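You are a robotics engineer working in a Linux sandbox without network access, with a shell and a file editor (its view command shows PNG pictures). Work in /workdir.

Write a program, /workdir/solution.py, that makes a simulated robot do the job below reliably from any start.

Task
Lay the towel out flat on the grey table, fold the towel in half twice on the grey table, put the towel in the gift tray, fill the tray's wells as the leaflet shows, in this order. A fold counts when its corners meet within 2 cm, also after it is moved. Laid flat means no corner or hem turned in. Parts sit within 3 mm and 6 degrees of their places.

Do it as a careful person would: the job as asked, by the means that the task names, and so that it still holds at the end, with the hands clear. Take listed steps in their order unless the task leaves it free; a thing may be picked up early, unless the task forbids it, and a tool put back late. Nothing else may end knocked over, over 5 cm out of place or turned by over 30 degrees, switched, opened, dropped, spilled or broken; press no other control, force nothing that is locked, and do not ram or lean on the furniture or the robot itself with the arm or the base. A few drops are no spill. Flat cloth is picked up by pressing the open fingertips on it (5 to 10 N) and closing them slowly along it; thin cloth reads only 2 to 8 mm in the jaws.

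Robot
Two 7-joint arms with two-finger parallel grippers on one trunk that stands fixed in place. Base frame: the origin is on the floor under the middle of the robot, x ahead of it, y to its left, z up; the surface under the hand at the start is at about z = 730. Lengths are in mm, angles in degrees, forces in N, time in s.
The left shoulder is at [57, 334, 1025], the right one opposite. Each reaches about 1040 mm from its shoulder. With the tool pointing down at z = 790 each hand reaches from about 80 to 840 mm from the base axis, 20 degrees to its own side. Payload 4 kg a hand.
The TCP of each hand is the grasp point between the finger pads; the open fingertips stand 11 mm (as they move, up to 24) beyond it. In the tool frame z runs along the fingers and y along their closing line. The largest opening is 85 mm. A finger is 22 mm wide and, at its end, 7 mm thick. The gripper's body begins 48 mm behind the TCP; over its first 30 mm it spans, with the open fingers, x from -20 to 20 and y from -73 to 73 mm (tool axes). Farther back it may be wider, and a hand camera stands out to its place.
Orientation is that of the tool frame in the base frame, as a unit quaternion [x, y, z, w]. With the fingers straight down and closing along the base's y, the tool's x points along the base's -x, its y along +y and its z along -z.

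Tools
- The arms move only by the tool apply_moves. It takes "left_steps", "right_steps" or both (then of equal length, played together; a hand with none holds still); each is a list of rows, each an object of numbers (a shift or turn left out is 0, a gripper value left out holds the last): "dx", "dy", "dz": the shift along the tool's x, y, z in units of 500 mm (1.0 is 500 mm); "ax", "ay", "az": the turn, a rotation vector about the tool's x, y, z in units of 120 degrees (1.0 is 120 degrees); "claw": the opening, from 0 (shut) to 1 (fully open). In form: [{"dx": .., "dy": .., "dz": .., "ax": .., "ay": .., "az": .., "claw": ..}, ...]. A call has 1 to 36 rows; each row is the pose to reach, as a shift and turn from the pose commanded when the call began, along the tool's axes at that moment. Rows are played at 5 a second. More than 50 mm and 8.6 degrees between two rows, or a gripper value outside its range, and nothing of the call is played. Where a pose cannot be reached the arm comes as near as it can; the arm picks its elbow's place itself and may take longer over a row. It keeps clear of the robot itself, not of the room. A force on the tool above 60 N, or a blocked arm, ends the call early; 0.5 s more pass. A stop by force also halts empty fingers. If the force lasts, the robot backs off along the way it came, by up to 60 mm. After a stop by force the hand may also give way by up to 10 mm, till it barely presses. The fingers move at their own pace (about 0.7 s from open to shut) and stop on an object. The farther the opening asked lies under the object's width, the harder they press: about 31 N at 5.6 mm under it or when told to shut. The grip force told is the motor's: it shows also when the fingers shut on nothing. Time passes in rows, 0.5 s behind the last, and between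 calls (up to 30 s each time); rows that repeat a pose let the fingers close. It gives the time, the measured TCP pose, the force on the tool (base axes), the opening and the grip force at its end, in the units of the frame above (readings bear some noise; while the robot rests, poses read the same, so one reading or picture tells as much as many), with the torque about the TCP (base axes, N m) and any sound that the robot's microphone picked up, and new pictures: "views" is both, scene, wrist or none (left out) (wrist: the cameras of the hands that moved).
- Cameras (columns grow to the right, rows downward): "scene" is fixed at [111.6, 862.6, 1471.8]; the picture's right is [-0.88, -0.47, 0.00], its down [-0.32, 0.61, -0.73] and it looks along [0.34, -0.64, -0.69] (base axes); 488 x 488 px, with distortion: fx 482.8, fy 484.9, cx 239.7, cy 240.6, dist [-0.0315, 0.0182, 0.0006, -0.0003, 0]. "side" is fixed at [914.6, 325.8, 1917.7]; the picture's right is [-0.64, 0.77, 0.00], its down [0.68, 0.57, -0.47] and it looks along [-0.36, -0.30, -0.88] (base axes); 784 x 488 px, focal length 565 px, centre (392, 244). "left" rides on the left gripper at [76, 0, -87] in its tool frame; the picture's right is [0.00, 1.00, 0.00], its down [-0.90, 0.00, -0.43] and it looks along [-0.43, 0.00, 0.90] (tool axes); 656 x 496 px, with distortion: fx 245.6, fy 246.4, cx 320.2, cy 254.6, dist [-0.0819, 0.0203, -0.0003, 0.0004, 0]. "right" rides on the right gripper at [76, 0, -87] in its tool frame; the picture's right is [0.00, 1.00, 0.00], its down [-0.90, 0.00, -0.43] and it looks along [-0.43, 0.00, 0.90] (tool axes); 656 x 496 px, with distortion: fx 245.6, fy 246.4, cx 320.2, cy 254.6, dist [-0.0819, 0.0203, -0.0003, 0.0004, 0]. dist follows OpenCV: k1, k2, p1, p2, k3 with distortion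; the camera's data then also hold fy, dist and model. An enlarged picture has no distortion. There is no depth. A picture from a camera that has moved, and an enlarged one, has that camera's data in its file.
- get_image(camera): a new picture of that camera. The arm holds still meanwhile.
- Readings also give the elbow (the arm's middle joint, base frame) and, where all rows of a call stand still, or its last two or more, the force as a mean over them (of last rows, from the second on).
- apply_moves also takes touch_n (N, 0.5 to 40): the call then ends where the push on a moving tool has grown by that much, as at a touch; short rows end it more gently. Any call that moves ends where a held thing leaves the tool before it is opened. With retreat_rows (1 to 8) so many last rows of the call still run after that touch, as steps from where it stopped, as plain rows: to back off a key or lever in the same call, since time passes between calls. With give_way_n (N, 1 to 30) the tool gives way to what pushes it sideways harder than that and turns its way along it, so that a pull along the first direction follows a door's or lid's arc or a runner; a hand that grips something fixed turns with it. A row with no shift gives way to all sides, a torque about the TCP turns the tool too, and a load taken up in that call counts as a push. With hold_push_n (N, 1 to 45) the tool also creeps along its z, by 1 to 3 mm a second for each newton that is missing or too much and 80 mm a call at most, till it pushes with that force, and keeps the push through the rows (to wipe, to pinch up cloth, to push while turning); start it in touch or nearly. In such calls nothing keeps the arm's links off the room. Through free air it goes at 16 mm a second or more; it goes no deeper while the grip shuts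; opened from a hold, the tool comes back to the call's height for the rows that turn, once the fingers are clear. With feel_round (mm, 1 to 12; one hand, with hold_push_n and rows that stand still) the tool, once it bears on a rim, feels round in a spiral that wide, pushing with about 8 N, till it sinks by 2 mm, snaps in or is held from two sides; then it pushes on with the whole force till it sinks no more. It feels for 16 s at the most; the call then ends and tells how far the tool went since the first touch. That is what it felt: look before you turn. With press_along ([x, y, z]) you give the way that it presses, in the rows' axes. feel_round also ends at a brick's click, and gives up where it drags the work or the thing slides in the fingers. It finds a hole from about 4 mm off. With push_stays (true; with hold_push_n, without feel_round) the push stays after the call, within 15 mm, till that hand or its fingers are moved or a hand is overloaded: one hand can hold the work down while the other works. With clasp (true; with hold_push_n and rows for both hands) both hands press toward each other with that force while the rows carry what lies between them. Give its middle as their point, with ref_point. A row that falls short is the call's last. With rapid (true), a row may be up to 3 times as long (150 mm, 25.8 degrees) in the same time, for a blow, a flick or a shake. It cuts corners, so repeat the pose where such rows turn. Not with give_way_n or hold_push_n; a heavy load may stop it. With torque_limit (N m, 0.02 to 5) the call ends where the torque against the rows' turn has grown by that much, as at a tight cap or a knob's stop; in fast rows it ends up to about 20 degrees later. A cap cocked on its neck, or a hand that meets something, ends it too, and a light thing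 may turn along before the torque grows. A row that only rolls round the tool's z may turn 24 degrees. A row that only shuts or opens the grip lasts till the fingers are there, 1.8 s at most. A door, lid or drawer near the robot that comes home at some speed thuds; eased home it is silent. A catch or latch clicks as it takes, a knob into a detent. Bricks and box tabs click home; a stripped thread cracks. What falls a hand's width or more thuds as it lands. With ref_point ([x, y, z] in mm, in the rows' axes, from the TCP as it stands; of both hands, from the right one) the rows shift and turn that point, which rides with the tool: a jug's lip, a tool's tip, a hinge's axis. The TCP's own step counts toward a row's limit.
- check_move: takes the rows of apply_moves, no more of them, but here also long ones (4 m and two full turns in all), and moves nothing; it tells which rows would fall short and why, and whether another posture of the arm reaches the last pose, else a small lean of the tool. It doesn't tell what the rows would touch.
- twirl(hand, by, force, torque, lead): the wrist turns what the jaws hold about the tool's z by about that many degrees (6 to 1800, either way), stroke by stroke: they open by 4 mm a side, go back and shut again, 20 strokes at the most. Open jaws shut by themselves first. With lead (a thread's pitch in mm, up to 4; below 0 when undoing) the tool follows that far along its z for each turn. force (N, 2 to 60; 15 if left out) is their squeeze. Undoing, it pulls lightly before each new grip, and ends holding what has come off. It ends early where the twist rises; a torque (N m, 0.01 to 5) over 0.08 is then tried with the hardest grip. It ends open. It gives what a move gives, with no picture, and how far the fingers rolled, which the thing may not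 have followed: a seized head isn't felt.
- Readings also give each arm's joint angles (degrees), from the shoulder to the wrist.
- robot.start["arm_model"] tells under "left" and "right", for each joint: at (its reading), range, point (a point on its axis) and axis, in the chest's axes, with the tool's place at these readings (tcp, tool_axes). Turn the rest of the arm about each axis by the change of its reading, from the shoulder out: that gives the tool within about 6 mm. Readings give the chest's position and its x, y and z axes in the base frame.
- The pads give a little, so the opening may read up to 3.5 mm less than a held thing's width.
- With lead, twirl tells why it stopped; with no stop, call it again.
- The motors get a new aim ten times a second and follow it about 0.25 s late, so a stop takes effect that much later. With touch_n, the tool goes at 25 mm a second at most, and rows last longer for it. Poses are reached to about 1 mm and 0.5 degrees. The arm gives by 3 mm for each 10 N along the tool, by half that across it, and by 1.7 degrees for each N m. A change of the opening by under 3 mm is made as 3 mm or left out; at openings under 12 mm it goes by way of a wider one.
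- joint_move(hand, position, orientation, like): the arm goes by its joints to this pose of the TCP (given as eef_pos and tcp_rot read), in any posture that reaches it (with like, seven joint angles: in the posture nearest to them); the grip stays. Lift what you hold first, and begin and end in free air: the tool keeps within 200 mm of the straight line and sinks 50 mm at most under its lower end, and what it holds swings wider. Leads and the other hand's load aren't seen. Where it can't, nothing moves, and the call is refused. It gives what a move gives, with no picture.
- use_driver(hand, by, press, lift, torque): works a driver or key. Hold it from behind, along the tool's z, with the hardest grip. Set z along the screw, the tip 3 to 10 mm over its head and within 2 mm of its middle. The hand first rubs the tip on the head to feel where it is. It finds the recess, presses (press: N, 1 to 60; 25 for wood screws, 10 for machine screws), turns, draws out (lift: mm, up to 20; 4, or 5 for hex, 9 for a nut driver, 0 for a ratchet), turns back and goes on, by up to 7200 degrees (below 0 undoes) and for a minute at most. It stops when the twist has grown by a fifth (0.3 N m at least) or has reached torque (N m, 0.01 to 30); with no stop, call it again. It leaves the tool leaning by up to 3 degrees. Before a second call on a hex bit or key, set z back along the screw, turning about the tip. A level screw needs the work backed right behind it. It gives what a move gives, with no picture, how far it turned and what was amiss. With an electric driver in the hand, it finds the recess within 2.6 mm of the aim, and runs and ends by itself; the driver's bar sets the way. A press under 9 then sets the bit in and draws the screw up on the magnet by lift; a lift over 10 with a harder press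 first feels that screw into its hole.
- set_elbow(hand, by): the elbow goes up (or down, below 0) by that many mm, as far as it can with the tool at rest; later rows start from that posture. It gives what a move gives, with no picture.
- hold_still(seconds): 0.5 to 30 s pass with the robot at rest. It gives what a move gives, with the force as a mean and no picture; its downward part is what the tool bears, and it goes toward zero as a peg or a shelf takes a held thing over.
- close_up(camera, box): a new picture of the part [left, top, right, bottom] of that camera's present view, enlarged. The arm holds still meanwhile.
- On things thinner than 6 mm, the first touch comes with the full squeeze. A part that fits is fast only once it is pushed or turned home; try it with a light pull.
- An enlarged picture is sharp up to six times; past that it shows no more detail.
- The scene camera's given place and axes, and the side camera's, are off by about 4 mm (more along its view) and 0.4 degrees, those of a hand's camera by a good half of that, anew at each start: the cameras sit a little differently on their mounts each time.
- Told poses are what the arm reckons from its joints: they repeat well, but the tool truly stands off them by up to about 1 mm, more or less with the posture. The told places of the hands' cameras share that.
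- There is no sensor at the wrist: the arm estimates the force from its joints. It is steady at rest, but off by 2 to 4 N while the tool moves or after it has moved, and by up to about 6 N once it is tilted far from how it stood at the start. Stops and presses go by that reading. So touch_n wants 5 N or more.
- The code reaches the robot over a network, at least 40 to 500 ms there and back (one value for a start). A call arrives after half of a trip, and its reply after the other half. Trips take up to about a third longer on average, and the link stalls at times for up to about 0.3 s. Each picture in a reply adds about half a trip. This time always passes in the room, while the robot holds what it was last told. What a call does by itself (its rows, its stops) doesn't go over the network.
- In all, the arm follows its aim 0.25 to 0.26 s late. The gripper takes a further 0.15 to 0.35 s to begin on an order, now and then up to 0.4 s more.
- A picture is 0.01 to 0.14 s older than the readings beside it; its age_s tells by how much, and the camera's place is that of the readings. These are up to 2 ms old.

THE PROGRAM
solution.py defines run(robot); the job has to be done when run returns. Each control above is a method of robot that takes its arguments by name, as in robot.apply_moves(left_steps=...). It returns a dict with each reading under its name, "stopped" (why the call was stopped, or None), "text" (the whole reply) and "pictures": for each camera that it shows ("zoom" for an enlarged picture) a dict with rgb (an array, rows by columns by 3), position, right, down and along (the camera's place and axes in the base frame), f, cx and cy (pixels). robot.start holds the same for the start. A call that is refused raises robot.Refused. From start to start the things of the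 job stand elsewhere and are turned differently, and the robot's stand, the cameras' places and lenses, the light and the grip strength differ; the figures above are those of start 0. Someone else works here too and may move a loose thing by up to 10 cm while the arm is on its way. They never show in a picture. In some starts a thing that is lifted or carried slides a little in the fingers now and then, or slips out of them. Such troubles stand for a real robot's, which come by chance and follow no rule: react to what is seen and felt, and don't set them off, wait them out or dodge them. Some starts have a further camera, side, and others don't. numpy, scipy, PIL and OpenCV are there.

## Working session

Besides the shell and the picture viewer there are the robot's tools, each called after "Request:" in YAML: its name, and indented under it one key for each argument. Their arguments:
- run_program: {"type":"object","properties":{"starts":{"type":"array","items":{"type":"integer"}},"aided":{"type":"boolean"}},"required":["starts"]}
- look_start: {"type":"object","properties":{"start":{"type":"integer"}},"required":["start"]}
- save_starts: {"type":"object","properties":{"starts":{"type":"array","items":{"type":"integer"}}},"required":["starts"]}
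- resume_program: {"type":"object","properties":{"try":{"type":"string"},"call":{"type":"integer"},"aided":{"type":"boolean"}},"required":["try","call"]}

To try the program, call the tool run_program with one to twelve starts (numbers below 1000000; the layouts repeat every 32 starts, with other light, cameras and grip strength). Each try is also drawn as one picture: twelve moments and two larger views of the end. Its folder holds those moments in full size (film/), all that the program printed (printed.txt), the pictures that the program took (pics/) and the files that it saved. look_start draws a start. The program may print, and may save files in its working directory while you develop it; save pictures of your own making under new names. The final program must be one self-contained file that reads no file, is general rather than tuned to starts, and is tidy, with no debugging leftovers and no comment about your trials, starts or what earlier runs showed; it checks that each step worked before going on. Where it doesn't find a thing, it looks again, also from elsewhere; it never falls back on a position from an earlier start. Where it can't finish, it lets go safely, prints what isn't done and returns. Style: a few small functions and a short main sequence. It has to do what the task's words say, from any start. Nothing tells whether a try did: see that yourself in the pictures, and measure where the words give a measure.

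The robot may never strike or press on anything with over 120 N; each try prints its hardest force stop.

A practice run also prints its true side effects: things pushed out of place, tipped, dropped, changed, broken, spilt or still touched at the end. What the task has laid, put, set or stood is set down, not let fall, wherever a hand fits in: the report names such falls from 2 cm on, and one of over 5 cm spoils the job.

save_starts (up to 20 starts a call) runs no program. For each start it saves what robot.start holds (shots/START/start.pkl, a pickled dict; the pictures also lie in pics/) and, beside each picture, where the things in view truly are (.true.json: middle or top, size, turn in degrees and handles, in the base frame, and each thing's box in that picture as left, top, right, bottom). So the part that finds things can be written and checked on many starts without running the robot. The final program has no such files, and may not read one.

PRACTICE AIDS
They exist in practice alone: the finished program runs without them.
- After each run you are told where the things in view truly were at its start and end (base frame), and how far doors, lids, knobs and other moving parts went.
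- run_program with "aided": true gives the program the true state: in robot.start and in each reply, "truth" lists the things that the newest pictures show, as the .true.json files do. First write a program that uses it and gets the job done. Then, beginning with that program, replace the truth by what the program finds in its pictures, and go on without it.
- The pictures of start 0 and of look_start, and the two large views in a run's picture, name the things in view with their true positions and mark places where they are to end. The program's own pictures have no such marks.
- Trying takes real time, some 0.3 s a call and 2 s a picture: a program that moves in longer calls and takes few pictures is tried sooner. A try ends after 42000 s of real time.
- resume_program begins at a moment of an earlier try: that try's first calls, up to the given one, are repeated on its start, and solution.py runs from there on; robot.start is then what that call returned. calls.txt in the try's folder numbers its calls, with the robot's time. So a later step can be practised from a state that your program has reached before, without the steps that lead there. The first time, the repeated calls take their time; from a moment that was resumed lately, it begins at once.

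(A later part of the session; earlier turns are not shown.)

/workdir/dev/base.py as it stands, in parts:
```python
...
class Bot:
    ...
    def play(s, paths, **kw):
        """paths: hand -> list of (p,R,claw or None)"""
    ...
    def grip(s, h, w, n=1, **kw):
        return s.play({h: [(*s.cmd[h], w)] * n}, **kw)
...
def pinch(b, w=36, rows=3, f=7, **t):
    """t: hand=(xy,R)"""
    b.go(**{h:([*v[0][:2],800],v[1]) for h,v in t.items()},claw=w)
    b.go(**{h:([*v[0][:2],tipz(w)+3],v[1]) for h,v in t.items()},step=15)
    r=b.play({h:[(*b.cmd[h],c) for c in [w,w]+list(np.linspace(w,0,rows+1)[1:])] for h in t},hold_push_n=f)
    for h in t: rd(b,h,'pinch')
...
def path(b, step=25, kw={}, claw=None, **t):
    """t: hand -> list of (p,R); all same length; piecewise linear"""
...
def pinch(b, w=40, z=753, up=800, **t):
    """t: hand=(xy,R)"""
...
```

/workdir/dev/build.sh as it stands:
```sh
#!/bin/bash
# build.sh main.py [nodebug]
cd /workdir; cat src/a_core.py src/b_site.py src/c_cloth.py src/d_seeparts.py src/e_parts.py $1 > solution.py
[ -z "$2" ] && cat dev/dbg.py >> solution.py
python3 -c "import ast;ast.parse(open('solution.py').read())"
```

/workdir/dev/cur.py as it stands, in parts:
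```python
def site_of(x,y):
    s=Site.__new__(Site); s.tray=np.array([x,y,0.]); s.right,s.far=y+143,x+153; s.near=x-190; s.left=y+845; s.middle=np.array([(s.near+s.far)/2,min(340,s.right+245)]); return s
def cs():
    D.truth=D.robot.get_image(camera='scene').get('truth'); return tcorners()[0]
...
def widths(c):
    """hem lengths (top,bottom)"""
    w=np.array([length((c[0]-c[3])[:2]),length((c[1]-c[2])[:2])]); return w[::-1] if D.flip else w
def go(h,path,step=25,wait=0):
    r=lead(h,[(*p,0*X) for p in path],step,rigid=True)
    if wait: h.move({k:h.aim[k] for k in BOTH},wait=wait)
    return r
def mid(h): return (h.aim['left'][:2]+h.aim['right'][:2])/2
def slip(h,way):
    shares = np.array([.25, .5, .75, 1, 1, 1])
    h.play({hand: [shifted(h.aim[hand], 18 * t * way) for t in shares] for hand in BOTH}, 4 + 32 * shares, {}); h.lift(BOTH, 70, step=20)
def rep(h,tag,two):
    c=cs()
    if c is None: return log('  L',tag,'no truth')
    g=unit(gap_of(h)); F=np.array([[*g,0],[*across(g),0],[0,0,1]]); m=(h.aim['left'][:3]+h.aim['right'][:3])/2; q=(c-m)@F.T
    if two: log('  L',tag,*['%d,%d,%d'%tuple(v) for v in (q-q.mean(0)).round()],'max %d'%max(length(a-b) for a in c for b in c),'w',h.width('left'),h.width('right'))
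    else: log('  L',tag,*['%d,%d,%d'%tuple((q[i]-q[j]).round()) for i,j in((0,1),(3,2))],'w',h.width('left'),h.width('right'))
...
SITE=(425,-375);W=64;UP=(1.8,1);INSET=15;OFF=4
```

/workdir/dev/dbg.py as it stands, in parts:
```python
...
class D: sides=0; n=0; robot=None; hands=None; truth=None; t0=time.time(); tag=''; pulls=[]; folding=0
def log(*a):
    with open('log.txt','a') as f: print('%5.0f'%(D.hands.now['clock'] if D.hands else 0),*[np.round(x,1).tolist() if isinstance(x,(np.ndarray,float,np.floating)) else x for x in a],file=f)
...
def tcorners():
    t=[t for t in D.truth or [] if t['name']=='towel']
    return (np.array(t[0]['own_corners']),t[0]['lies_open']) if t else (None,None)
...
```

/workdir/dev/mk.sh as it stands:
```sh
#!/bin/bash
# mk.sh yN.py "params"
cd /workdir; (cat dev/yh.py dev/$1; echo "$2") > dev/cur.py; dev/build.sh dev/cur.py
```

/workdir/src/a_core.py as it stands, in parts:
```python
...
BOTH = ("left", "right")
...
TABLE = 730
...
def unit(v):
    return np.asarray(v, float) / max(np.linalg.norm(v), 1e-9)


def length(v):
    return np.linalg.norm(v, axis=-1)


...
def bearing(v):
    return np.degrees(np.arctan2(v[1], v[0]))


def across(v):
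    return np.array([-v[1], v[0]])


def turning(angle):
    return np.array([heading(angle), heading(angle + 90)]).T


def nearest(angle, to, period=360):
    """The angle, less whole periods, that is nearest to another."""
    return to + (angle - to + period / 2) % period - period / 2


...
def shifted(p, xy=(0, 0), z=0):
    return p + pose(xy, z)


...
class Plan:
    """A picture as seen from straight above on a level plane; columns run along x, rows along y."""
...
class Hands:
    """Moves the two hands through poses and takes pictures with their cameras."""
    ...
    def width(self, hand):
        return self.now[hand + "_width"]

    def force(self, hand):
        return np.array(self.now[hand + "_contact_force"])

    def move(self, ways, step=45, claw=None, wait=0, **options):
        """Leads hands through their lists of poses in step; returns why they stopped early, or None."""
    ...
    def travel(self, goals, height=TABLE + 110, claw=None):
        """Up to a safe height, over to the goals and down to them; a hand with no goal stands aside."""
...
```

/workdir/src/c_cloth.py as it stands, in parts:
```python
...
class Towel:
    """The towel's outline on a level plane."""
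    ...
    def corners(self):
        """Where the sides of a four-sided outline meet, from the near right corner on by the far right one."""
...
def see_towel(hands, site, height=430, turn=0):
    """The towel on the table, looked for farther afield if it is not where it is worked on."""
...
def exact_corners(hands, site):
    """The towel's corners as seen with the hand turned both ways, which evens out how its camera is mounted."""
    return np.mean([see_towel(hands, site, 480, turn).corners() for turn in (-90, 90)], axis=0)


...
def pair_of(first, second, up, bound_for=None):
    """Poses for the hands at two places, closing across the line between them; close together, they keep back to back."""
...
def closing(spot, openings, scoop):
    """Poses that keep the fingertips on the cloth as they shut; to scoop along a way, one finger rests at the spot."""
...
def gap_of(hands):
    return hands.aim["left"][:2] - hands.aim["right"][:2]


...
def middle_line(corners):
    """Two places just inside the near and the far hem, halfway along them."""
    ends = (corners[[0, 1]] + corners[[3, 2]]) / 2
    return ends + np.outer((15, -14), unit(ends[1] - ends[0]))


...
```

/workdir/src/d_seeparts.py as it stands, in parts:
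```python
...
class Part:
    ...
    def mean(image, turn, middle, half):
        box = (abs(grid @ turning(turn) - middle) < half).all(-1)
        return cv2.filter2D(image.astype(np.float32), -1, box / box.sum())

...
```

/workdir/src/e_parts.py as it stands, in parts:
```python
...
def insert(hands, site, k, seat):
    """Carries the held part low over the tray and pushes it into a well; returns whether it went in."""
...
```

```bash
cd /workdir; cat runs/056_start6/log.txt; dev/mk.sh y3.py "SITE=(425,-375);W=64;UP=(1.8,1);INSET=15;OFF=4"
```

```text
  349 T 48 (1.8, 1) 8 left F [1, 6] w 2.9 3.2 gather [33.0, 32.0]
  354   L hang2 33,-15,9 -48,-58,-12 -15,49,-12 31,24,15 max 117 w 2.3 3.2
  369   L laid 44,8,2 -70,-59,0 -18,29,0 44,21,0 max 140 w 36.4 36.0
  369 END real 182
```

Request:
resume_program:
  try: "050_start6"
  call: 127
  aided: true

```text
start 6: the program ran to its end; ended at 370 s after 21 calls; force stops 0; side effects: none; picture: runs/057_start6/film.png
truly, at the start (base frame, mm): towel middle [497.0, -68.0, 756.0], its own corners [[511.0, 44.0, 731.0], [452.0, -47.0, 731.0], [393.0, -111.0, 743.0], [596.0, -40.0, 731.0]], 21% lying open; grey table top [565.0, -45.0, 730.0], turned -90.0 degrees; gift tray top [425.0, -349.0, 735.0], turned -90.0 degrees; cedar block middle [326.0, 319.0, 752.0], turned -8.0 degrees; cedar block middle [380.0, 304.0, 752.0], turned 8.0 degrees; soap bar middle [298.0, 372.0, 752.0], turned 112.0 degrees; teal mending spool middle [658.0, 248.0, 753.0], turned 84.0 degrees; yellow mending spool middle [512.0, 356.0, 753.0], turned -8.0 degrees; cream mending spool middle [717.0, 111.0, 753.0], turned 107.0 degrees; gift tray leaflet middle [734.0, -264.0, 863.0], turned -79.0 degrees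; gift tray middle [425.0, -375.0, 745.0], turned -90.0 degrees
truly, at the end (base frame, mm): towel middle [380.0, -94.0, 735.0], its own corners [[276.0, -24.0, 738.0], [282.0, -26.0, 731.0], [296.0, -1.0, 732.0], [280.0, -39.0, 731.0]], 27% lying open; grey table top [565.0, -45.0, 730.0], turned -90.0 degrees; gift tray top [425.0, -349.0, 735.0], turned -90.0 degrees; cedar block middle [391.0, 387.0, 752.0], turned 3.0 degrees; cedar block middle [570.0, 417.0, 752.0], turned 23.0 degrees; soap bar middle [298.0, 372.0, 752.0], turned 112.0 degrees; teal mending spool middle [658.0, 248.0, 753.0], turned 84.0 degrees; yellow mending spool middle [512.0, 356.0, 753.0], turned -8.0 degrees; cream mending spool middle [717.0, 111.0, 753.0], turned 107.0 degrees; gift tray leaflet middle [734.0, -264.0, 863.0], turned -79.0 degrees; gift tray middle [425.0, -375.0, 745.0], turned -90.0 degrees
```

```bash
cd /workdir; cat runs/057_start6/log.txt
```

```text
  349 T 64 (1.8, 1) 15 left F [3, 6] w 3.6 3.2 gather [59.0, 46.0]
  354   L hang2 11,-21,8 0,7,10 -12,4,-25 2,10,8 max 47 w 3.6 3.2
  370   L laid 8,2,5 2,4,-2 -12,-22,-1 4,16,-2 max 41 w 35.6 36.4
  370 END real 158
```

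```bash
cd /workdir; for s in 0 6 12 13 15 19; do echo == $s; grep -E ' L (off|hang1|turned|edge)' runs/050_start$s/log.txt | grep -v max | sed -E 's/^ +//; s/ +L / /; s/mean.*//' | awk '{printf "%s | ", $0} /off/{printf ""}' | sed 's/ | \([0-9]* off\)/\n\1/g'; echo; done
```

```text
== 0
231 off -0.1 -1.7 | 251 hang1 10,33,-18 5,3,6  | 257 turned 7,35,-17 6,2,4  | 297 edge -6,21,-2 -3,0,1  | 326 edge -5,21,-2 -3,0,1 
973 off 4.5 -3.6 | 991 hang1 -26,1,-6 -20,50,10  | 998 turned -23,1,-6 -22,50,10  | 1038 edge -9,3,3 -16,-6,17  | 1066 edge -9,3,3 -16,-7,16  | 
== 6
214 off -1.0 3.0 | 232 hang1 15,39,-1 11,9,2  | 239 turned 12,37,0 10,9,2  | 280 edge 6,3,3 9,0,5  | 310 edge 5,3,3 8,0,5 
750 off 2.7 -1.2 | 768 hang1 4,-33,0 3,-1,0  | 776 turned 7,-35,-1 1,-1,0  | 818 edge 8,-2,-1 4,1,-1  | 847 edge 8,-2,-1 3,1,0  | 
== 12
184 off 2.9 2.3 | 201 hang1 -3,-19,4 -17,-5,5  | 207 turned -6,-19,3 -18,-4,5  | 243 edge -3,-3,-4 -11,-1,-6  | 270 edge -3,-2,-4 -11,-1,-6 
714 off -2.1 -0.5 | 731 hang1 -3,17,3 -4,8,1  | 736 turned -1,14,3 -2,8,1  | 773 edge -2,-2,1 -8,-1,16  | 799 edge -1,-4,1 -9,-1,15  | 
== 13
576 off 1.5 0.3 | 594 hang1 -6,-3,-1 0,-12,4  | 600 turned -6,-3,-1 1,-14,5  | 638 edge -6,-1,-3 0,-2,-1  | 665 edge -5,-2,-3 0,-2,-1  | 
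== 15
346 off -2.9 1.0 | 362 hang1 11,-4,0 6,-41,1  | 368 turned 8,-4,1 2,-42,0  | 406 edge 6,-3,-3 4,-3,-2  | 433 edge 6,-3,-3 4,-3,-2 
1234 off 6.1 -2.7 | 1250 hang1 -14,-51,-3 -19,-22,13  | 1256 turned -16,-46,-3 -20,-21,14  | 1294 edge -10,0,-5 -6,0,-9  | 1321 edge -10,0,-6 -5,0,-9  | 
== 19
550 off -2.9 -3.5 | 568 hang1 -18,-6,2 -18,-25,3  | 575 turned -19,-6,0 -14,-25,2  | 613 edge -27,0,-1 -4,-4,-11  | 641 edge -26,2,-1 -4,-4,-11  | 
```

```bash
cd /workdir; ls runs/050_start6 | head -60 | tr '\n' ' '; cat dev/cn.py | head -70; cat dev/sol.py
```

```text
calls.txt film.png log.txt printed.txt pulls.txt s01_parts.pkl s02_parts.pkl s03_parts.pkl s04_parts.pkl s05_parts.pkl s06_parts.pkl s07_parts.pkl s08_parts.pkl s09_towel.jpg s09_towel.pkl s10_towel.jpg s10_towel.pkl s11_towel.jpg s11_towel.pkl s12_towel.jpg s12_towel.pkl s13_towel.jpg s13_towel.pkl s14_towel.pkl s15_towel.pkl s16_towel.jpg s16_towel.pkl s17_towel.pkl s18_towel.pkl s19_h.jpg s20_towel.jpg s20_towel.pkl s21_towel.jpg s21_towel.pkl s22_towel.jpg s22_towel.pkl s23_towel.jpg s23_towel.pkl s24_towel.jpg s24_towel.pkl s25_towel.jpg s25_towel.pkl s26_towel.jpg s26_towel.pkl s27_towel.jpg s27_towel.pkl s28_towel.jpg s28_towel.pkl s29_towel.jpg s29_towel.pkl s30_towel.jpg s30_towel.pkl s31_towel.pkl s32_towel.pkl s33_towel.jpg s33_towel.pkl s34_towel.pkl s35_towel.pkl s36_h.jpg s37_towel.jpg import sys,glob,pickle,time; sys.path.insert(0,'/workdir/dev')
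from sol import *
def bare_corners(self):
    on, off = np.mgrid[-13:62:2, -13:50:4].reshape(2, -1)
    kinds = [(turn, side, pale) for turn in range(0, 360, 5) for side in (1, -1) for pale in (0, 1)]
    offsets = np.array([np.column_stack([on, side * off]) @ turning(turn).T for turn, side, _ in kinds])
    stripe = np.array([(on + 10 * (1 - pale)) % 41 < 10 for *_, pale in kinds])
    inside, found = (on > 0) & (off > 0), []
    shade = np.pad(self.mask * (2 - self.teal), 90)
    for tip in cv2.approxPolyDP(self.ring.astype(np.float32), 4, True)[:, 0]:
        best=(0,)
        for xy in tip + np.array(list(itertools.product((-3, 0, 3), repeat=2))):
            seen = shade[tuple((xy + offsets - self.plan.low + 90.5).astype(int).T[::-1])].T
            zones = ((0, (on < -3) & (off > 0)), (0, (off < -3) & (on > 0)), (1, inside & ~stripe), (2, inside & stripe))
            match = np.prod([((seen == k) & zone).sum(1) / zone.sum(-1) for k, zone in zones], axis=0)
            if match.max()>best[0]: best=(match.max(),xy,kinds[match.argmax()])
        if best[0]>.3 and tip[0]>self.plan.low[0]+30: found.append((best[1],best[0],*best[2]))
    return found
if __name__=='__main__':
    out=[]
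    for f in sorted(sum([glob.glob(f'/workdir/runs/{r}_*/s*_towel.pkl') for r in sys.argv[1:]],[])):
        d=pickle.load(open(f,'rb'))
        t=[t for t in d['truth'] or [] if t['name']=='towel']
        if not t or len(d['args'])>2: continue
        T=Towel(d['cam'],*d['args'])
        if T.mask is None: continue
        out.append((f,T.share,np.array(t[0]['own_corners']),bare_corners(T)))
    pickle.dump(out,open('/workdir/dev/cn_%s.pkl'%sys.argv[1],'wb'))
"""Lays the towel out, folds it twice, puts it in the gift tray and fills the tray's wells.

Lengths are in mm and angles in degrees, in the base frame. A pose is the array
[x, y, z, yaw, lean along x, lean along y] of a hand whose fingers point down; its
place is that of the shut fingertips.
"""
import itertools

import cv2
import numpy as np
from scipy import ndimage, optimize
from scipy.spatial.transform import Rotation

BOTH = ("left", "right")
OTHER = {"left": "right", "right": "left"}
SIDE = {"left": 1, "right": -1}
SHOULDER = {"left": np.array([57, 334, 1025]), "right": np.array([57, -334, 1025])}
REACH = (265, 722)           # from the shoulder to the wrist's middle
UPPER_ARM, FOREARM, WRIST_BEND = 420, 314, 113
TIP = 24.5                   # from the TCP to the shut fingertips
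WRIST = 310 + TIP            # from the wrist's middle to the shut fingertips
CAMERA = (76, 87 + TIP)      # a hand's camera stands this far beside and behind them
FINGER = ((13, (41, 52), 100), (15, (41, 72), 62), (21, (41, 76), 45))   # half width, y span, z from the camera
ELBOW_UP = [0, 20, 0, 80, 0, 80, 0]
TABLE = 730
X, Y = np.array([1., 0.]), np.array([0., 1.])


class Failed(Exception):
    """A step did not work out."""


# ---------------------------------------------------------------- geometry

def unit(v):
    return np.asarray(v, float) / max(np.linalg.norm(v), 1e-9)


def length(v):
    return np.linalg.norm(v, axis=-1)


def heading(angle):
    return np.array([np.cos(np.radians(angle)), np.sin(np.radians(angle))])


def bearing(v):
    return np.degrees(np.arctan2(v[1], v[0]))


def across(v):
    return np.array([-v[1], v[0]])


def turning(angle):
    return np.array([heading(angle), heading(angle + 90)]).T


def nearest(angle, to, period=360):
    """The angle, less whole periods, that is nearest to another."""
    return to + (angle - to + period / 2) % period - period / 2


def pose(xy, z, yaw=0., lean=(0., 0.)):
    return np.array([xy[0], xy[1], z, yaw, lean[0], lean[1]], float)


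def shifted(p, xy=(0, 0), z=0):
    return p + pose(xy, z)


def leaning(lean):
    return Rotation.from_rotvec([lean[1], -lean[0], 0], degrees=True)


def axes(p):
    """The tool's x, y and z at a pose, as columns."""
    turn = leaning(p[4:]) * Rotation.from_euler("z", p[3], degrees=True)
    return turn.as_matrix() @ np.diag([-1., 1., -1.])


def reaches(hand, p):
    """Whether the arm gets to a pose with its elbow up and its wrist not bent to the limit."""
    wrist = p[:3] - WRIST * axes(p)[:, 2] - SHOULDER[hand]
    out, far = length(wrist[:2]), length(wrist)
    if out < REACH[0] or far > REACH[1]:
        return False
    slope = np.arctan2(wrist[2], out) - np.arccos((FOREARM ** 2 + far ** 2 - UPPER_ARM ** 2) / (2 * FOREARM * far))
    return np.append(np.cos(slope) * unit(wrist[:2]), np.sin(slope)) @ axes(p)[:, 2] > np.cos(np.radians(WRIST_BEND))


def in_reach(hand, p, way=None):
    """The pose, leaning no more than the arm needs to get there (along a given way, or radially)."""
    way = unit(p[:2] - SHOULDER[hand][:2]) if way is None else way
    leans = (p + pose((0, 0), 0, 0, way * angle) for angle in sorted(range(-44, 45, 2), key=abs))
    return next((q for q in leans if reaches(hand, q)), p)


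def easy_yaw(hand, xy):
    """The yaw in the middle of the wrist's range, with the camera facing away from the shoulder."""
    return bearing(np.subtract(xy[:2], SHOULDER[hand][:2])) + 180 * SIDE[hand]


def maximise(score, start, step):
    options = {"initial_simplex": np.vstack([start, start + step * np.eye(len(start))]), "xatol": .02, "maxfev": 400}
    return optimize.minimize(lambda v: -score(v), start, method="Nelder-Mead", options=options).x


# ---------------------------------------------------------------- pictures

def project(cam, points):
    """Pixels of points in a picture."""
    v = np.asarray(points, float) - cam["position"]
    depth = np.maximum(v @ cam["along"], 1)
    x, y = v @ cam["right"] / depth, v @ cam["down"] / depth
    k1, k2 = cam.get("dist", (0, 0))[:2]
    r2 = x * x + y * y
    gain = 1 + k1 * r2 + k2 * r2 * r2
    return np.stack([cam["cx"] + cam["f"] * gain * x, cam["cy"] + cam.get("fy", cam["f"]) * gain * y], -1)


def shades(cam, image, xy, z):
    """Values of an image made from a picture, at places on a level plane."""
    pixel = project(cam, np.column_stack([xy, np.broadcast_to(z, len(xy))]))
    return ndimage.map_coordinates(image, pixel.T[::-1], order=1, mode="nearest")


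def past_fingers(cam):
    """The pixels of a hand's picture that its open fingers leave free."""
    free = np.ones(cam["rgb"].shape[:2], np.uint8)
    tool = np.array([[0, -.9, -.43], [1, 0, 0], [0, -.43, .9]]) @ [cam["right"], cam["down"], cam["along"]]
    for side in (1, -1):
        finger = [(x * half - CAMERA[0], y * side, z) for half, ys, z in FINGER for x in (1, -1) for y in ys]
        cv2.fillConvexPoly(free, cv2.convexHull(project(cam, cam["position"] + finger @ tool).astype(np.int32)), 0)
    return free


class Plan:
    """A picture as seen from straight above on a level plane; columns run along x, rows along y."""

    def __init__(self, cam, low, high, z, scale=1.):
        self.cam, self.low, self.z, self.scale = cam, np.asarray(low, float), z, scale
        x, y = np.meshgrid(*(np.arange(a, b, 1 / scale) for a, b in zip(low, high)))
        self.xy = np.dstack([x, y])
        pixel = project(cam, np.dstack([x, y, np.full_like(x, z)])).astype(np.float32)
        self.rgb = cv2.remap(cam["rgb"], pixel, None, cv2.INTER_LINEAR, borderMode=cv2.BORDER_REPLICATE)
        self.seen = cv2.remap(past_fingers(cam), pixel, None, cv2.INTER_NEAREST) > 0

    def places(self, pixels):
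        return self.low + np.reshape(pixels, (-1, 2)) / self.scale

    def shows_whole(self, patch):
        return not (morph(np.pad(patch, 1), cv2.MORPH_DILATE, 2) & ~np.pad(self.seen, 1)).any()

    def at(self, image, xy):
        """Values of an image of this plan at places."""
        pixel = (np.asarray(xy) - self.low) * self.scale
        return ndimage.map_coordinates(image.astype(np.float32), [pixel[..., 1], pixel[..., 0]], order=1)


def tints(rgb, grey=None):
    """Log brightness, and the log of red and blue over green, all against the table's grey."""
    r, g, b = np.moveaxis(np.log(blurred(rgb, .8) + 6), -1, 0)
    maps = np.array([g, r - g, b - g])
    if grey is None:
        grey = (abs(maps[1]) < .3) & (abs(maps[2]) < .3) & (g > np.log(50))
    return maps - np.median(maps[:, grey], axis=1)[:, None, None]


def blurred(image, sigma):
    return cv2.GaussianBlur(image.astype(np.float32), (0, 0), sigma)


def disc(radius):
    return cv2.getStructuringElement(cv2.MORPH_ELLIPSE, (2 * int(radius) + 1,) * 2)


def morph(image, operation, radius):
    if image.dtype == bool:
        return cv2.morphologyEx(image.astype(np.uint8), operation, disc(radius)) > 0
    return cv2.morphologyEx(image, operation, disc(radius))


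def blobs(mask, least=1):
    """The connected patches of a mask, largest first."""
    count, labels, stats, _ = cv2.connectedComponentsWithStats(mask.astype(np.uint8))
    order = sorted(range(1, count), key=lambda i: -stats[i, cv2.CC_STAT_AREA])
    return [labels == i for i in order[:12] if stats[i, cv2.CC_STAT_AREA] >= least]


def outline(mask):
    found, _ = cv2.findContours(mask.astype(np.uint8), cv2.RETR_EXTERNAL, cv2.CHAIN_APPROX_NONE)
    return max(found, key=cv2.contourArea)[:, 0]


# ---------------------------------------------------------------- the robot

class Hands:
    """Moves the two hands through poses and takes pictures with their cameras."""

    def __init__(self, robot):
        self.robot, self.now = robot, robot.start
        self.aim, self.lens = {}, {}
        for hand in BOTH:
            wrist_turn = SIDE[hand] * self.now[hand + "_joint angles"][6]
            self.aim[hand] = self.measured(hand, easy_yaw(hand, self.now[hand + "_eef_pos"]) - wrist_turn)

    def untwist(self):
        """Brings arms whose shoulders have wound backward into the usual posture."""
        for hand in BOTH:
            swing, bend = self.now[hand + "_joint angles"][:2]
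            if bend < 0 or abs(swing) > 110:
                self.lift([hand], max(1, TABLE + 340 - self.aim[hand][2]))
                place = [400, float(np.clip(self.aim[hand][1] * SIDE[hand], 300, 650) * SIDE[hand]), TABLE + 380]
                try:
                    self.now = self.robot.joint_move(hand=hand, position=place, orientation=[1, 0, 0, 0], like=ELBOW_UP)
                except self.robot.Refused as refusal:
                    print(f"The {hand} arm keeps its posture: {refusal}")
                self.aim[hand] = self.measured(hand, 180 * SIDE[hand])

    def measured(self, hand, near_yaw):
        turn = Rotation.from_quat(self.now[hand + "_tcp_rot"])
        z = turn.apply([0, 0, 1])
        lean = unit(z[:2]) * np.degrees(np.arccos(np.clip(-z[2], -1, 1)))
        yaw = bearing((leaning(lean).inv() * turn).apply([-1, 0, 0]))
        return np.array([*(self.now[hand + "_eef_pos"] + TIP * z), nearest(yaw, near_yaw), *lean])

    def width(self, hand):
        return self.now[hand + "_width"]

    def force(self, hand):
        return np.array(self.now[hand + "_contact_force"])

    def move(self, ways, step=45, claw=None, wait=0, **options):
        """Leads hands through their lists of poses in step; returns why they stopped early, or None."""
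        ways = {hand: np.vstack([self.aim[hand], way]) for hand, way in ways.items()}
        rows = {hand: [] for hand in ways}
        for k in range(1, max(map(len, ways.values()), default=0)):
            legs = [way[k] - way[k - 1] for way in ways.values()]
            count = max(max(length(d[:3]) / step, length(d[3:]) / 8) for d in legs)
            for hand, way in ways.items():
                rows[hand] += list(np.linspace(way[k - 1], way[k], max(1, int(np.ceil(count))) + 1)[1:])
        rows = {hand: part + part[-1:] * wait for hand, part in rows.items()}
        for first in range(0, max(map(len, rows.values()), default=0), 36):
            stopped = self.play({hand: part[first:first + 36] for hand, part in rows.items()}, claw, options)
            if stopped:
                return stopped

    def play(self, rows, claw, options):
        steps = {hand + "_steps": [self.row(hand, p, opening) for p, opening in zip(part, np.broadcast_to(claw, len(part)))]
                 for hand, part in rows.items()}
        self.now = self.robot.apply_moves(**steps, **options)
        reached = {hand: self.measured(hand, (self.aim[hand][3] + part[-1][3]) / 2) for hand, part in rows.items()}
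        off = [reached[hand] - part[-1] for hand, part in rows.items()]
        short = any(length(d[:3]) > 12 or length(d[3:]) > 4 for d in off)
        astray = self.now["stopped"] or short or "hold_push_n" in options
        self.aim.update(reached if astray else {hand: part[-1] for hand, part in rows.items()})
        return self.now["stopped"] or ("fell short" if short else None)

    def row(self, hand, p, claw):
        frame = axes(self.aim[hand])
        shift = frame.T @ (p[:3] - self.aim[hand][:3] - TIP * (axes(p) - frame)[:, 2]) / 500
        turn = Rotation.from_matrix(frame.T @ axes(p)).as_rotvec(degrees=True) / 120
        row = dict(zip(("dx", "dy", "dz", "ax", "ay", "az"), map(float, [*shift, *turn])))
        return row if claw is None else {**row, "claw": min(1., float(claw) / 85)}

    def grip(self, which, claw):
        """Opens or shuts the fingers and waits till they stand still."""
        self.move({hand: self.aim[hand] for hand in which}, claw=claw, wait=3)
        for _ in range(3):
            before = [self.width(hand) for hand in which]
            if all(abs(width - claw) < 4 for width in before):
                return
            self.move({hand: self.aim[hand] for hand in which})
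            if np.allclose(before, [self.width(hand) for hand in which], atol=.5):
                return

    def lift(self, which, by, **options):
        return self.move({hand: in_reach(hand, shifted(self.aim[hand], z=by)) for hand in which}, **options)

    def out_of_way(self, hand, y):
        """The goal, if it needs one, that takes the other hand clear of a hand at this y."""
        other = OTHER[hand]
        aside = in_reach(other, pose((380, y + 420 * SIDE[other]), TABLE + 290, 180 * SIDE[other]))
        return {other: aside} if (self.aim[other][1] - y) * SIDE[other] < 380 else {}
< truncated lines 314-1031 >
...r y in site.right + np.array([470, 160, 340]):
        for x in site.near + np.array([160, 440]):
            low, high = np.array([x - 185, y - 200]), np.array([x + 185, min(site.left + 15, y + 260)])
            cam = hands.look("left" if y > -150 else "right", low, high, 400)
            seen = merged(seen + [part for part in parts_in(cam, low, high, fallen) if is_loose(site, part)])
        parts = named(seen, wanted)
        if sorted(part.name for part in parts) == sorted(wanted) and max(part.doubt for part in parts) < 1.5:
            break
    return parts


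def grip_pose(hand, part, others):
    """The grip from above that keeps the fingers farthest from other parts."""
    easy = easy_yaw(hand, part.xy)
    if part.kind == "spool" and part.stands:
        yaws = easy + np.arange(-90, 90, 15)
    else:
        turns = (0, 90) if part.size[0] == part.size[1] else (90 * (part.size[0] < part.size[1]),)
        yaws = [nearest(part.turn + turn, easy, 180) for turn in turns]

    def placed(yaw):
        return in_reach(hand, pose(part.xy, TABLE + max(7, part.size[2] - 28), yaw), heading(yaw))

    def merit(yaw):
        fingers = [part.xy + side * 28 * heading(yaw + 90) for side in (1, -1)]
        room = min([60] + [length(other.xy - f) - max(other.size[:2]) / 2 for other in others for f in fingers])
        return min(room, 30) - abs(yaw - easy) / 20 - length(placed(yaw)[4:]) / 2

    return placed(max(yaws, key=merit))


def look_again(hands, hand, part, above):
    """Looks at a part from a pose above it and follows it if it has moved; returns whether it is there."""
    for _ in range(4):
        hands.travel({hand: above(part)}, claw=85)
        low, high = part.xy - 70, part.xy + 70
        seen = parts_in(hands.zoom(hand, low, high, TABLE + 25), low, high, () if part.stands else [part.name])
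        seen = min((p for p in seen if p.kind == part.kind), key=lambda p: length(p.xy - part.xy), default=None)
        if seen is None or length(seen.xy - part.xy) > 30:
            return False
        moved = length(seen.xy - part.xy)
        part.xy, part.turn, part.size = seen.xy, seen.turn, seen.size
        if moved < 12:
            return True
    return False


def grasp(hands, hand, goal, width):
    """Comes down over a part and grips it; returns whether the fingers hold something that wide."""
    hands.move({hand: [shifted(goal, z=55), shifted(goal, z=36)]}, claw=width + 22)
    if not hands.move({hand: goal}, step=12):
        hands.grip([hand], width - 8)
        if abs(hands.width(hand) - width + 1) < 4:
            return True
    let_go(hands, [hand], width + 22)
    return False


def clearance(part, others, goal):
    """How high a part has to be lifted on its straight way to a place."""
    way = np.linspace(part.xy, goal, 40)
    return 55 if any(length(way - other.xy).min() < 42 + max(other.size[:2]) / 1.5 for other in others) else 10


def carry(hands, hand, part, others, xy, turn=None):
    """Stands a part somewhere else on the table."""
    if not look_again(hands, hand, part, lambda p: shifted(grip_pose(hand, p, others), z=90)):
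        return False
    grip, width = grip_pose(hand, part, others), min(part.size[:2])
    if not grasp(hands, hand, grip, width):
        return False
    yaw = grip[3] + bearing(xy - SHOULDER[hand][:2]) - bearing(part.xy - SHOULDER[hand][:2])
    if turn is not None and not (part.kind == "spool" and part.stands):
        yaw = nearest(grip[3] + turn - part.turn, easy_yaw(hand, xy), 180)
    goal, up = pose(xy, grip[2], yaw, turning(yaw - grip[3]) @ grip[4:]), clearance(part, others, xy)
    stopped = hands.move({hand: [shifted(grip, z=10), shifted(grip, z=up), shifted(goal, z=up), shifted(goal, z=6),
                                 shifted(goal, z=.5)]}, step=30, wait=1)
    let_go(hands, [hand], width + 20)
    part.xy, part.turn = xy, part.turn + yaw - grip[3]
    return not stopped


def stand_up(hands, part):
    """Grips a part that lies along y with the left hand leaning far over, and swings it upright."""
    if not look_again(hands, "left", part, lambda p: in_reach("left", pose(p.xy, TABLE + 120, 90))) or part.stands:
        return
    yaw, width = nearest(part.turn, 90, 180), part.size[1]
    if abs(yaw - 90) > 35:
        return
    grip = pose(part.xy - 5 * heading(yaw), TABLE + part.size[2] / 2, yaw, -58 * heading(yaw))
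    upright = pose(part.xy, TABLE + SIZE[part.kind][2] / 2 - 6, yaw, 32 * heading(yaw))
    hands.travel({"left": shifted(grip, z=70)})
    if grasp(hands, "left", grip, width):
        if not hands.move({"left": [shifted(grip, z=22), shifted(upright, z=14)]}, wait=1):
            hands.move({"left": shifted(upright, z=-8)}, step=2, touch_n=5)
        hands.grip(["left"], width + 24)
        hands.lift(["left"], 90, step=25)


def in_the_way(site, xy):
    return xy[1] < site.right + 560 and xy[0] < site.far + 70


def stand_aside(hands, site, part, parts):
    """Carries a part to the roomiest place nearby that the towel does not need."""
    others = [p for p in parts if p is not part]
    places = map(np.array, itertools.product(np.arange(site.near + 50, site.near + 560, 15),
                                             np.arange(site.right + 380, site.left - 45, 15)))
    places = [xy for xy in places if not in_the_way(site, xy - 20) and 290 < length(xy - SHOULDER["left"][:2]) < 700]
    xy = max(places, key=lambda xy: min([80] + [length(xy - p.xy) for p in others]) - length(xy - part.xy) / 30)
    return carry(hands, "left", part, others, xy)


def clear_room(hands, site):
    """Stands the parts aside that are where the towel is to lie."""
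    parts, fallen = survey(hands, site, NAMES), set()
    for _ in range(12):
        part = next((p for p in parts if in_the_way(site, p.xy)), None)
        if part is None:
            return
        if not stand_aside(hands, site, part, parts):
            fallen.add(part.name)
            parts = survey(hands, site, NAMES, fallen)
    raise Failed("no room could be made for the towel")


# ---------------------------------------------------------------- filling the wells

def well_in_view(hands, site, k):
    """Where the right hand's camera sees a well, and how clearly."""
    xy = site.well(k)
    cam = hands.zoom("right", xy - 45, xy + 45, RIM)
    tray, contrast = fit_wells(cam, site.tray, [k])
    return xy + tray[:2] - site.tray[:2], contrast


def measure_well(hands, site, k):
    """Fixes the tray's place by a well, seen from straight above with the hand turned both ways."""
    views = []
    for yaw in (-90, -270):
        hands.travel({"right": in_reach("right", pose(site.well(k), RIM + 75, yaw))}, claw=85)
        views.append(well_in_view(hands, site, k))
    (first, second), contrasts = zip(*views)
    site.tray[:2] += (first + second) / 2 - site.well(k)
    return min(contrasts) > .3 and length(first - second) < 12


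def take_centred(hands, part, lean):
    """Grips a part's top with the right hand, first crosswise so that it stands in the middle of the fingers."""
    if not (look_again(hands, "right", part, lambda p: in_reach("right", pose(p.xy, TABLE + 120, -180))) and part.stands):
        return False
    turn = 0 if part.kind == "spool" else part.turn + 90 * (part.size[0] < part.size[1])
    yaw, height = nearest(turn, -180, 180 if part.kind == "soap" else 90), TABLE + part.size[2] - HOLD
    if not grasp(hands, "right", pose(part.xy, height, yaw + 90), max(part.size[:2])):
        return False
    hands.grip(["right"], 85)
    hands.move({"right": pose(part.xy, height, yaw, lean)})
    hands.grip(["right"], min(part.size[:2]) - 8)
    return abs(hands.width("right") - min(part.size[:2]) + 1) < 4


def insert(hands, site, k, seat):
    """Carries the held part low over the tray and pushes it into a well; returns whether it went in."""
    start, over, width = hands.aim["right"], shifted(seat, z=RIM - WELL_FLOOR), hands.width("right")
    edge = pose((start[0], min(start[1], site.right + 45)), start[2] + 8, *seat[3:4], seat[4:])
    beside = shifted(over, turning(site.tray[2]) @ (-15, 55), 8)
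    if hands.move({"right": [shifted(start, z=8), edge, shifted(edge, z=30), beside]}, step=25):
        return False
    if length(well_in_view(hands, site, k)[0] - seat[:2]) > 7:
        return False
    if hands.move({"right": [shifted(over, (0, 45), 8), shifted(over, z=8), shifted(over, z=4)]}, step=15, wait=1):
        return False
    hands.move({"right": shifted(seat, z=-3)}, step=3, touch_n=5)
    for tries_left in (2, 1, 0):
        if abs(hands.width("right") - width) > 3:
            return False
        if hands.measured("right", -180)[2] < seat[2] + 7:
            return True
        if tries_left:
            hands.move({"right": hands.aim["right"]}, wait=1, hold_push_n=8, feel_round=3)
    return False


def put_back(hands, site, part):
    """Stands a part that the right hand still holds where it was taken."""
    if hands.width("right") > min(part.size[:2]) - 5:
        here, home = hands.aim["right"], pose(part.xy, TABLE + part.size[2] - HOLD, hands.aim["right"][3], hands.aim["right"][4:])
        hands.move({"right": [shifted(here, z=home[2] + 62 - here[2]), shifted(home, z=62), shifted(home, z=12)]}, step=30)
        hands.move({"right": shifted(home, z=-1)}, step=4, touch_n=5)
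    let_go(hands, ["right"], min(part.size[:2]) + 20)


def fallen_in_tray(hands, site, k):
    """The part meant for a well if it has fallen into or onto the tray, seen last from right above it."""
    part, middle, kind = None, site.tray[:2], "spool" if NAMES[k] in SPOOLS else NAMES[k]
    for height in (400, 330):
        low, high = middle - 200, middle + 200
        parts = [p for p in parts_in(hands.look("right", low, high, height), low, high, [NAMES[k]])
                 if p.kind == kind and (abs(site.from_tray(p.xy)) < TRAY / 2 + 10).all()
                 and all(length(p.xy - site.well(j)) > 18 for j in range(k))]
        if not parts:
            break
        part, middle = parts[0], parts[0].xy
    return part


def fish_out(hands, site, part):
    """Takes a part out of the tray, with the fingers clear of the walls, and sets it down at the relay."""
    inside = site.from_tray(part.xy)
    on_strip, round_top = inside[1] < WELL_ROW + 25, part.kind == "spool" and part.stands

    def merit(way):
        fingers = inside + np.outer((1, -1), (way[1] / 2 + 16) * heading(way[0] + 90 - site.tray[2]))
        room = abs(fingers[:, 1] - WELL_ROW).min() - 25 if on_strip else ((135, 111) - abs(fingers - BED)).min() - 5
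        return min(room, 0) - way[1] / 9

    turn = site.tray[2] if round_top else part.turn
    yaw, width = max((turn, part.size[1]), (turn + 90, part.size[0]), key=merit)
    yaw = nearest(yaw, easy_yaw("right", part.xy), 180)
    grip = in_reach("right", pose(part.xy, RIM + 5 if on_strip else TRAY_FLOOR + 14, yaw), heading(yaw))
    hands.travel({"right": shifted(grip, z=55), **hands.out_of_way("right", site.relay()[1])}, claw=width + 20)
    hands.move({"right": grip}, step=5, touch_n=6)
    hands.grip(["right"], 18)
    if hands.width("right") > 22:
        high, down = RIM + 60 - grip[2], pose(site.relay(), grip[2], yaw, grip[4:])
        if not hands.move({"right": [shifted(grip, z=high), shifted(down, z=high), shifted(down, z=10)]}, step=25):
            hands.move({"right": shifted(down, z=TABLE + 2 - grip[2])}, step=3, touch_n=5)
    let_go(hands, ["right"], width + 20)


def to_relay(hands, site, name, parts):
    """Brings a part of this name to the relay, upright; returns it, or None where the table needs a new look."""
    relay = site.relay()
    part = min((p for p in parts if p.name == name), key=lambda p: length(p.xy - relay), default=None)
    crowding = [p for p in parts if p is not part and length(p.xy - relay) < 85]
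    if part is None or not all(stand_aside(hands, site, p, parts) for p in crowding):
        return None
    turn = site.tray[2] if part.stands else 90
    if length(part.xy - relay) > 25 or not part.stands and abs(nearest(turn - part.turn, 0, 180)) > 25:
        hand = "left" if length(part.xy - SHOULDER["left"][:2]) < 700 or part.xy[1] > 0 else "right"
        if not carry(hands, hand, part, [p for p in parts if p is not part], relay, turn):
            return None
    return part if part.stands else stand_up(hands, part)


def fill_well(hands, site, k, part):
    if not measure_well(hands, site, k):
        return False
    yaw = site.tray[2] - 180
    seat = in_reach("right", pose(site.well(k), WELL_FLOOR + part.size[2] - HOLD, yaw), heading(yaw))
    if take_centred(hands, part, seat[4:]) and insert(hands, site, k, seat):
        let_go(hands, ["right"], min(part.size) + 10)
        return True
    put_back(hands, site, part)
    return False


def fill_wells(hands, site):
    parts = survey(hands, site, NAMES)
    for k, name in enumerate(NAMES):
        for _ in range(10):
            part = to_relay(hands, site, name, parts)
            if part and fill_well(hands, site, k, part):
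                parts.remove(part)
                break
            if part:
                site.measure_tray(hands, k)
            fallen = fallen_in_tray(hands, site, k)
            if fallen:
                fish_out(hands, site, fallen)
            parts = survey(hands, site, NAMES[k:], [name])
        else:
            raise Failed(f"well {k + 1} ({name}) and those after it are still empty")


# ---------------------------------------------------------------- the job

def pack_towel(hands, site):
    """Lays the towel flat, folds it twice and puts it in the tray, beginning anew where a step went wrong."""
    for _ in range(5):
        if lay_flat(hands, site) and fold_twice(hands, site):
            if to_tray(hands, site):
                return
            out_of_tray(hands, site)
        set_down(hands, site)
        shake_out(hands, site, see_towel(hands, site))
    raise Failed("the towel would not lie flat, fold evenly and stay so in the tray")


def hands_clear(hands):
    """Lowers what a hand still holds till it touches, lets go and lifts both hands."""
    for hand in BOTH:
        if hands.now[hand + "_gripper_force"] > 5 and hands.width(hand) > 1:
            hands.move({hand: shifted(hands.aim[hand], z=TABLE + 10 - hands.aim[hand][2])}, step=5, touch_n=5)
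            let_go(hands, [hand], hands.width(hand) + 25)
        hands.lift([hand], max(1, TABLE + 200 - hands.aim[hand][2]))


def run(robot):
    hands = Hands(robot)
    steps = {"making room": clear_room, "folding and packing the towel": pack_towel, "filling the wells": fill_wells}
    try:
        site = Site(hands)
        for name in list(steps):
            steps[name](hands, site)
            del steps[name]
        print("Done: the folded towel is in the gift tray and the six wells are filled.")
    except (Failed, robot.Refused) as trouble:
        print(f"Not done: {', '.join(steps)} ({trouble}).")
    hands_clear(hands)
```

```bash
cd /workdir; cat > dev/mksol.sh <<'EOF'
#!/bin/bash
cd /workdir; cat src/a_core.py src/b_site.py src/c_cloth.py src/d_seeparts.py src/e_parts.py src/f_main.py > dev/sol.py
EOF
chmod +x dev/mksol.sh; dev/mksol.sh; cat > dev/v1.py <<'EOF'
import sys,pickle; sys.path.insert(0,'/workdir/dev')
from sol import *
ims=[]
for f in sys.argv[1:]:
    d=pickle.load(open('/workdir/runs/'+f+'_towel.pkl','rb')); T=Towel(d['cam'],*d['args'])
    lo,hi=T.ring.min(0)-25,T.ring.max(0)+25; P=Plan(d['cam'],lo,hi,733,1.6); im=P.rgb[...,::-1].copy()
    for q in T.ring[::4]: cv2.circle(im,tuple(int(round(v)) for v in (q-lo)*1.6),0,(0,0,255),-1)
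    c=np.array([t for t in d['truth'] if t['name']=='towel'][0]['own_corners'])
    for q in c: cv2.circle(im,tuple(int(round(v)) for v in (q[:2]-lo)*1.6),2,(255,0,255),-1)
    ims.append(im); print(f,d['cam']['rgb'].shape,c.tolist(),T.corners().round(1).tolist())
H=max(i.shape[0] for i in ims); cv2.imwrite('/workdir/dev/m.png',np.hstack([np.pad(i,((0,H-i.shape[0]),(0,4),(0,0))) for i in ims]))
EOF
python3 dev/v1.py 050_start6/s14 050_start6/s17 050_start6/s21
```

```text
050_start6/s14 (502, 656, 3) [[562.0, 224.0, 731.0], [560.0, -183.0, 731.0], [264.0, -195.0, 732.0], [267.0, 217.0, 735.0]] [[268.79998779296875, -194.3000030517578], [564.4000244140625, -184.0], [566.0, 224.89999389648438], [269.6000061035156, 221.0]]
050_start6/s17 (502, 656, 3) [[327.0, 101.0, 734.0], [330.0, 97.0, 731.0], [330.0, -200.0, 731.0], [330.0, -192.0, 736.0]] [[330.0, -199.39999389648438], [540.2000122070312, -198.3000030517578], [537.0, 100.4000015258789], [332.0, 102.4000015258789]]
050_start6/s21 (502, 656, 3) [[395.0, 98.0, 731.0], [393.0, 94.0, 736.0], [402.0, 106.0, 733.0], [401.0, 103.0, 742.0]] [[389.29998779296875, -107.69999694824219], [542.2999877929688, -91.5], [529.2999877929688, 106.4000015258789], [393.3999938964844, 108.5999984741211]]
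```

View /workdir/dev/m.png

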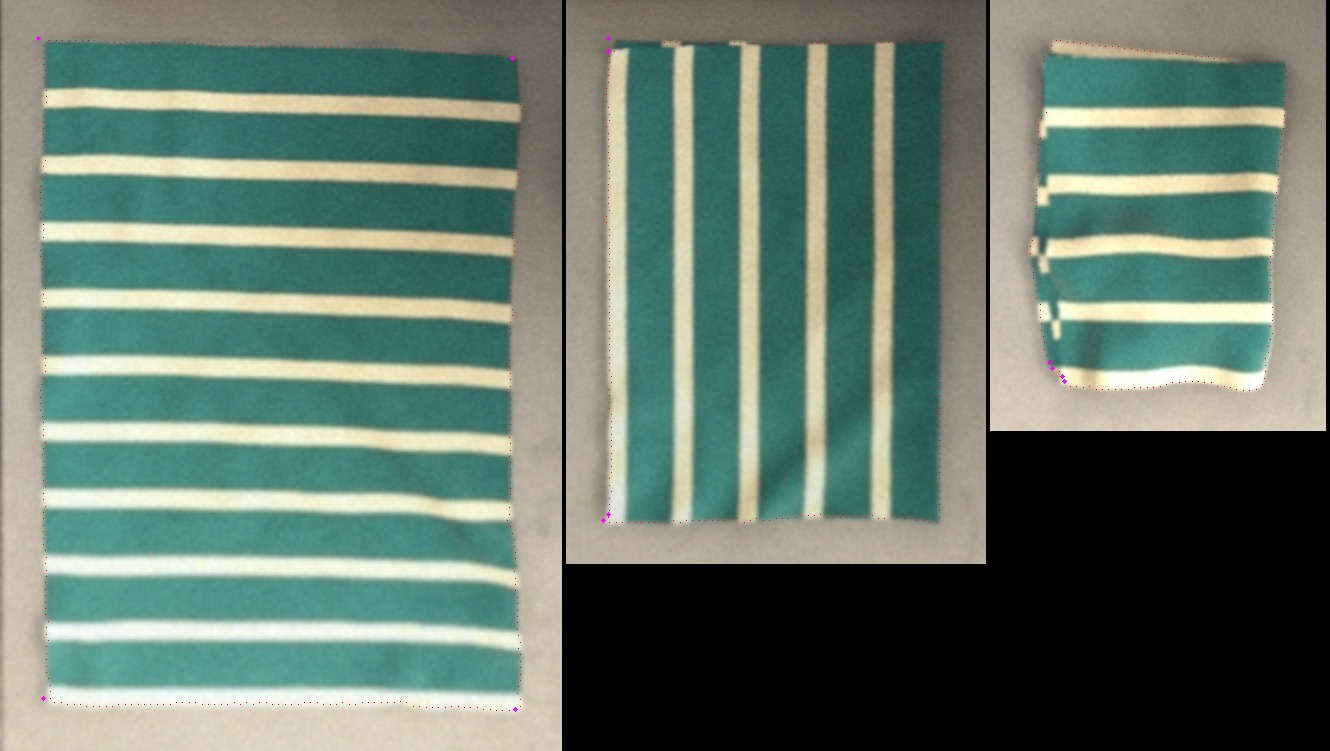

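```bash
cd /workdir; cat > dev/y4.py <<'EOF'
def stripe_line(towel):
    ends=middle_line(towel.corners()); a=across(unit(ends[1]-ends[0])); t=np.arange(-20,20.1,.5)
    pale=np.array([1-towel.plan.at(towel.teal,e+t[:,None,None]*a+np.arange(-6,7,2)[:,None]*across(a)).mean(1) for e in ends])
    at=pale@t/pale.sum(1)
    return ends+np.outer(at-5.1*np.sign(at.mean()),a)
def land(h,way,goal,gap,hang,P):
    m=mid(h); square=length(gap)*(Y if way[0] else X*np.sign(gap[0])); turn=nearest(bearing(square)-bearing(gap),0)
    go(h,[(m,hang/2,gap)]+[(m,hang,turning(t*turn)@gap) for t in((0,.33,.67,1) if way[0] else (1,))])
    if not way[0]: h.move({k:h.aim[k] for k in BOTH},wait=3); rep(h,'hang2',1)
    P=[(goal-way*b,up,square) for b,up in P+[(20,25),(0,9)]]
    go(h,P[:1],wait=10); go(h,P[1:],18); slip(h,way)
def fold1(h,site):
    ends=np.mean([stripe_line(see_towel(h,site,480,t)) for t in(-90,90)],0)
    sp=pair_of(*ends,-.5); gap=sp['left'][:2]-sp['right'][:2]; d=-across(unit(gap))
    c=tcorners()[0][:,:2]; m=[(c[0]+c[1])/2,(c[2]+c[3])/2]; log('  off',*['%.1f'%((p[:2]-min(m,key=lambda q:length(q-p[:2])))@d) for p in sp.values()])
    sp={k:shifted(p,-d*E/2) for k,p in sp.items()}; pinch(h,sp)
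    goal=np.array([site.far-65,site.right+190]); e=goal[0]-site.near
    land(h,X,goal,1.01*gap_of(h),227,[(e+25,217),(e+25,155),(e-60,145)]); rep(h,'laid1',0)
def pinch2(h,spots,W):
    o=np.linspace(W,0,W//4+1); ways={k:list(closing(p,o,0*X)) for k,p in spots.items()}
    h.travel({k:shifted(w[0],z=45) for k,w in ways.items()},claw=W)
    h.move({k:[shifted(w[0],z=u) for u in(22,8,3,0)] for k,w in ways.items()},step=25,wait=2); F=[round(h.force(k)[2]) for k in spots]
    h.play({k:w[1:] for k,w in ways.items()},o[1:],{}); h.grip(spots,0); return F
def fold2(h,site):
    q=exact_corners(h,site); c=tcorners()[0]; D.flip=c[[0,3],2].mean()<c[[1,2],2].mean(); ends=(q[[0,1]]+q[[3,2]])/2+OFF*Y; u=unit(ends[1]-ends[0])
    s,co=np.sin(np.radians(LEAN)),np.cos(np.radians(LEAN))
    sp=pair_of(ends[0]+(CORNER+11*co)*u,ends[1]-14*u,1); near=min(sp,key=lambda k:sp[k][0])
    sp[near][2]=TABLE+UP+11*s; sp[near][4:]=LEAN*u
    F=pinch2(h,sp,W); c1=cs()
    log('T',W,UP,LEAN,CORNER,near,'hem %.1f'%ends[0][0],'true',c[:,0].tolist(),'F',F,'w',h.width('left'),h.width('right'),'gather',(widths(c)-widths(c1)).round())
    land(h,-Y,np.array([site.near+150,site.right+95]),TAUT*gap_of(h),152,[(288,140),(188,108),(70,70)]); rep(h,'laid',1)
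def run(robot):
    h=Hands(robot); site=site_of(*SITE); D.folding=1
    if FIRST: fold1(h,site); see_towel(h,site)
    fold2(h,site); see_towel(h,site)
E=8;OFF=4;LEAN=25;CORNER=3;UP=-.5;W=48;TAUT=1.0;FIRST=0
EOF
dev/mk.sh y4.py "SITE=(425,-375);FIRST=1"
```

```text
(no output)
```

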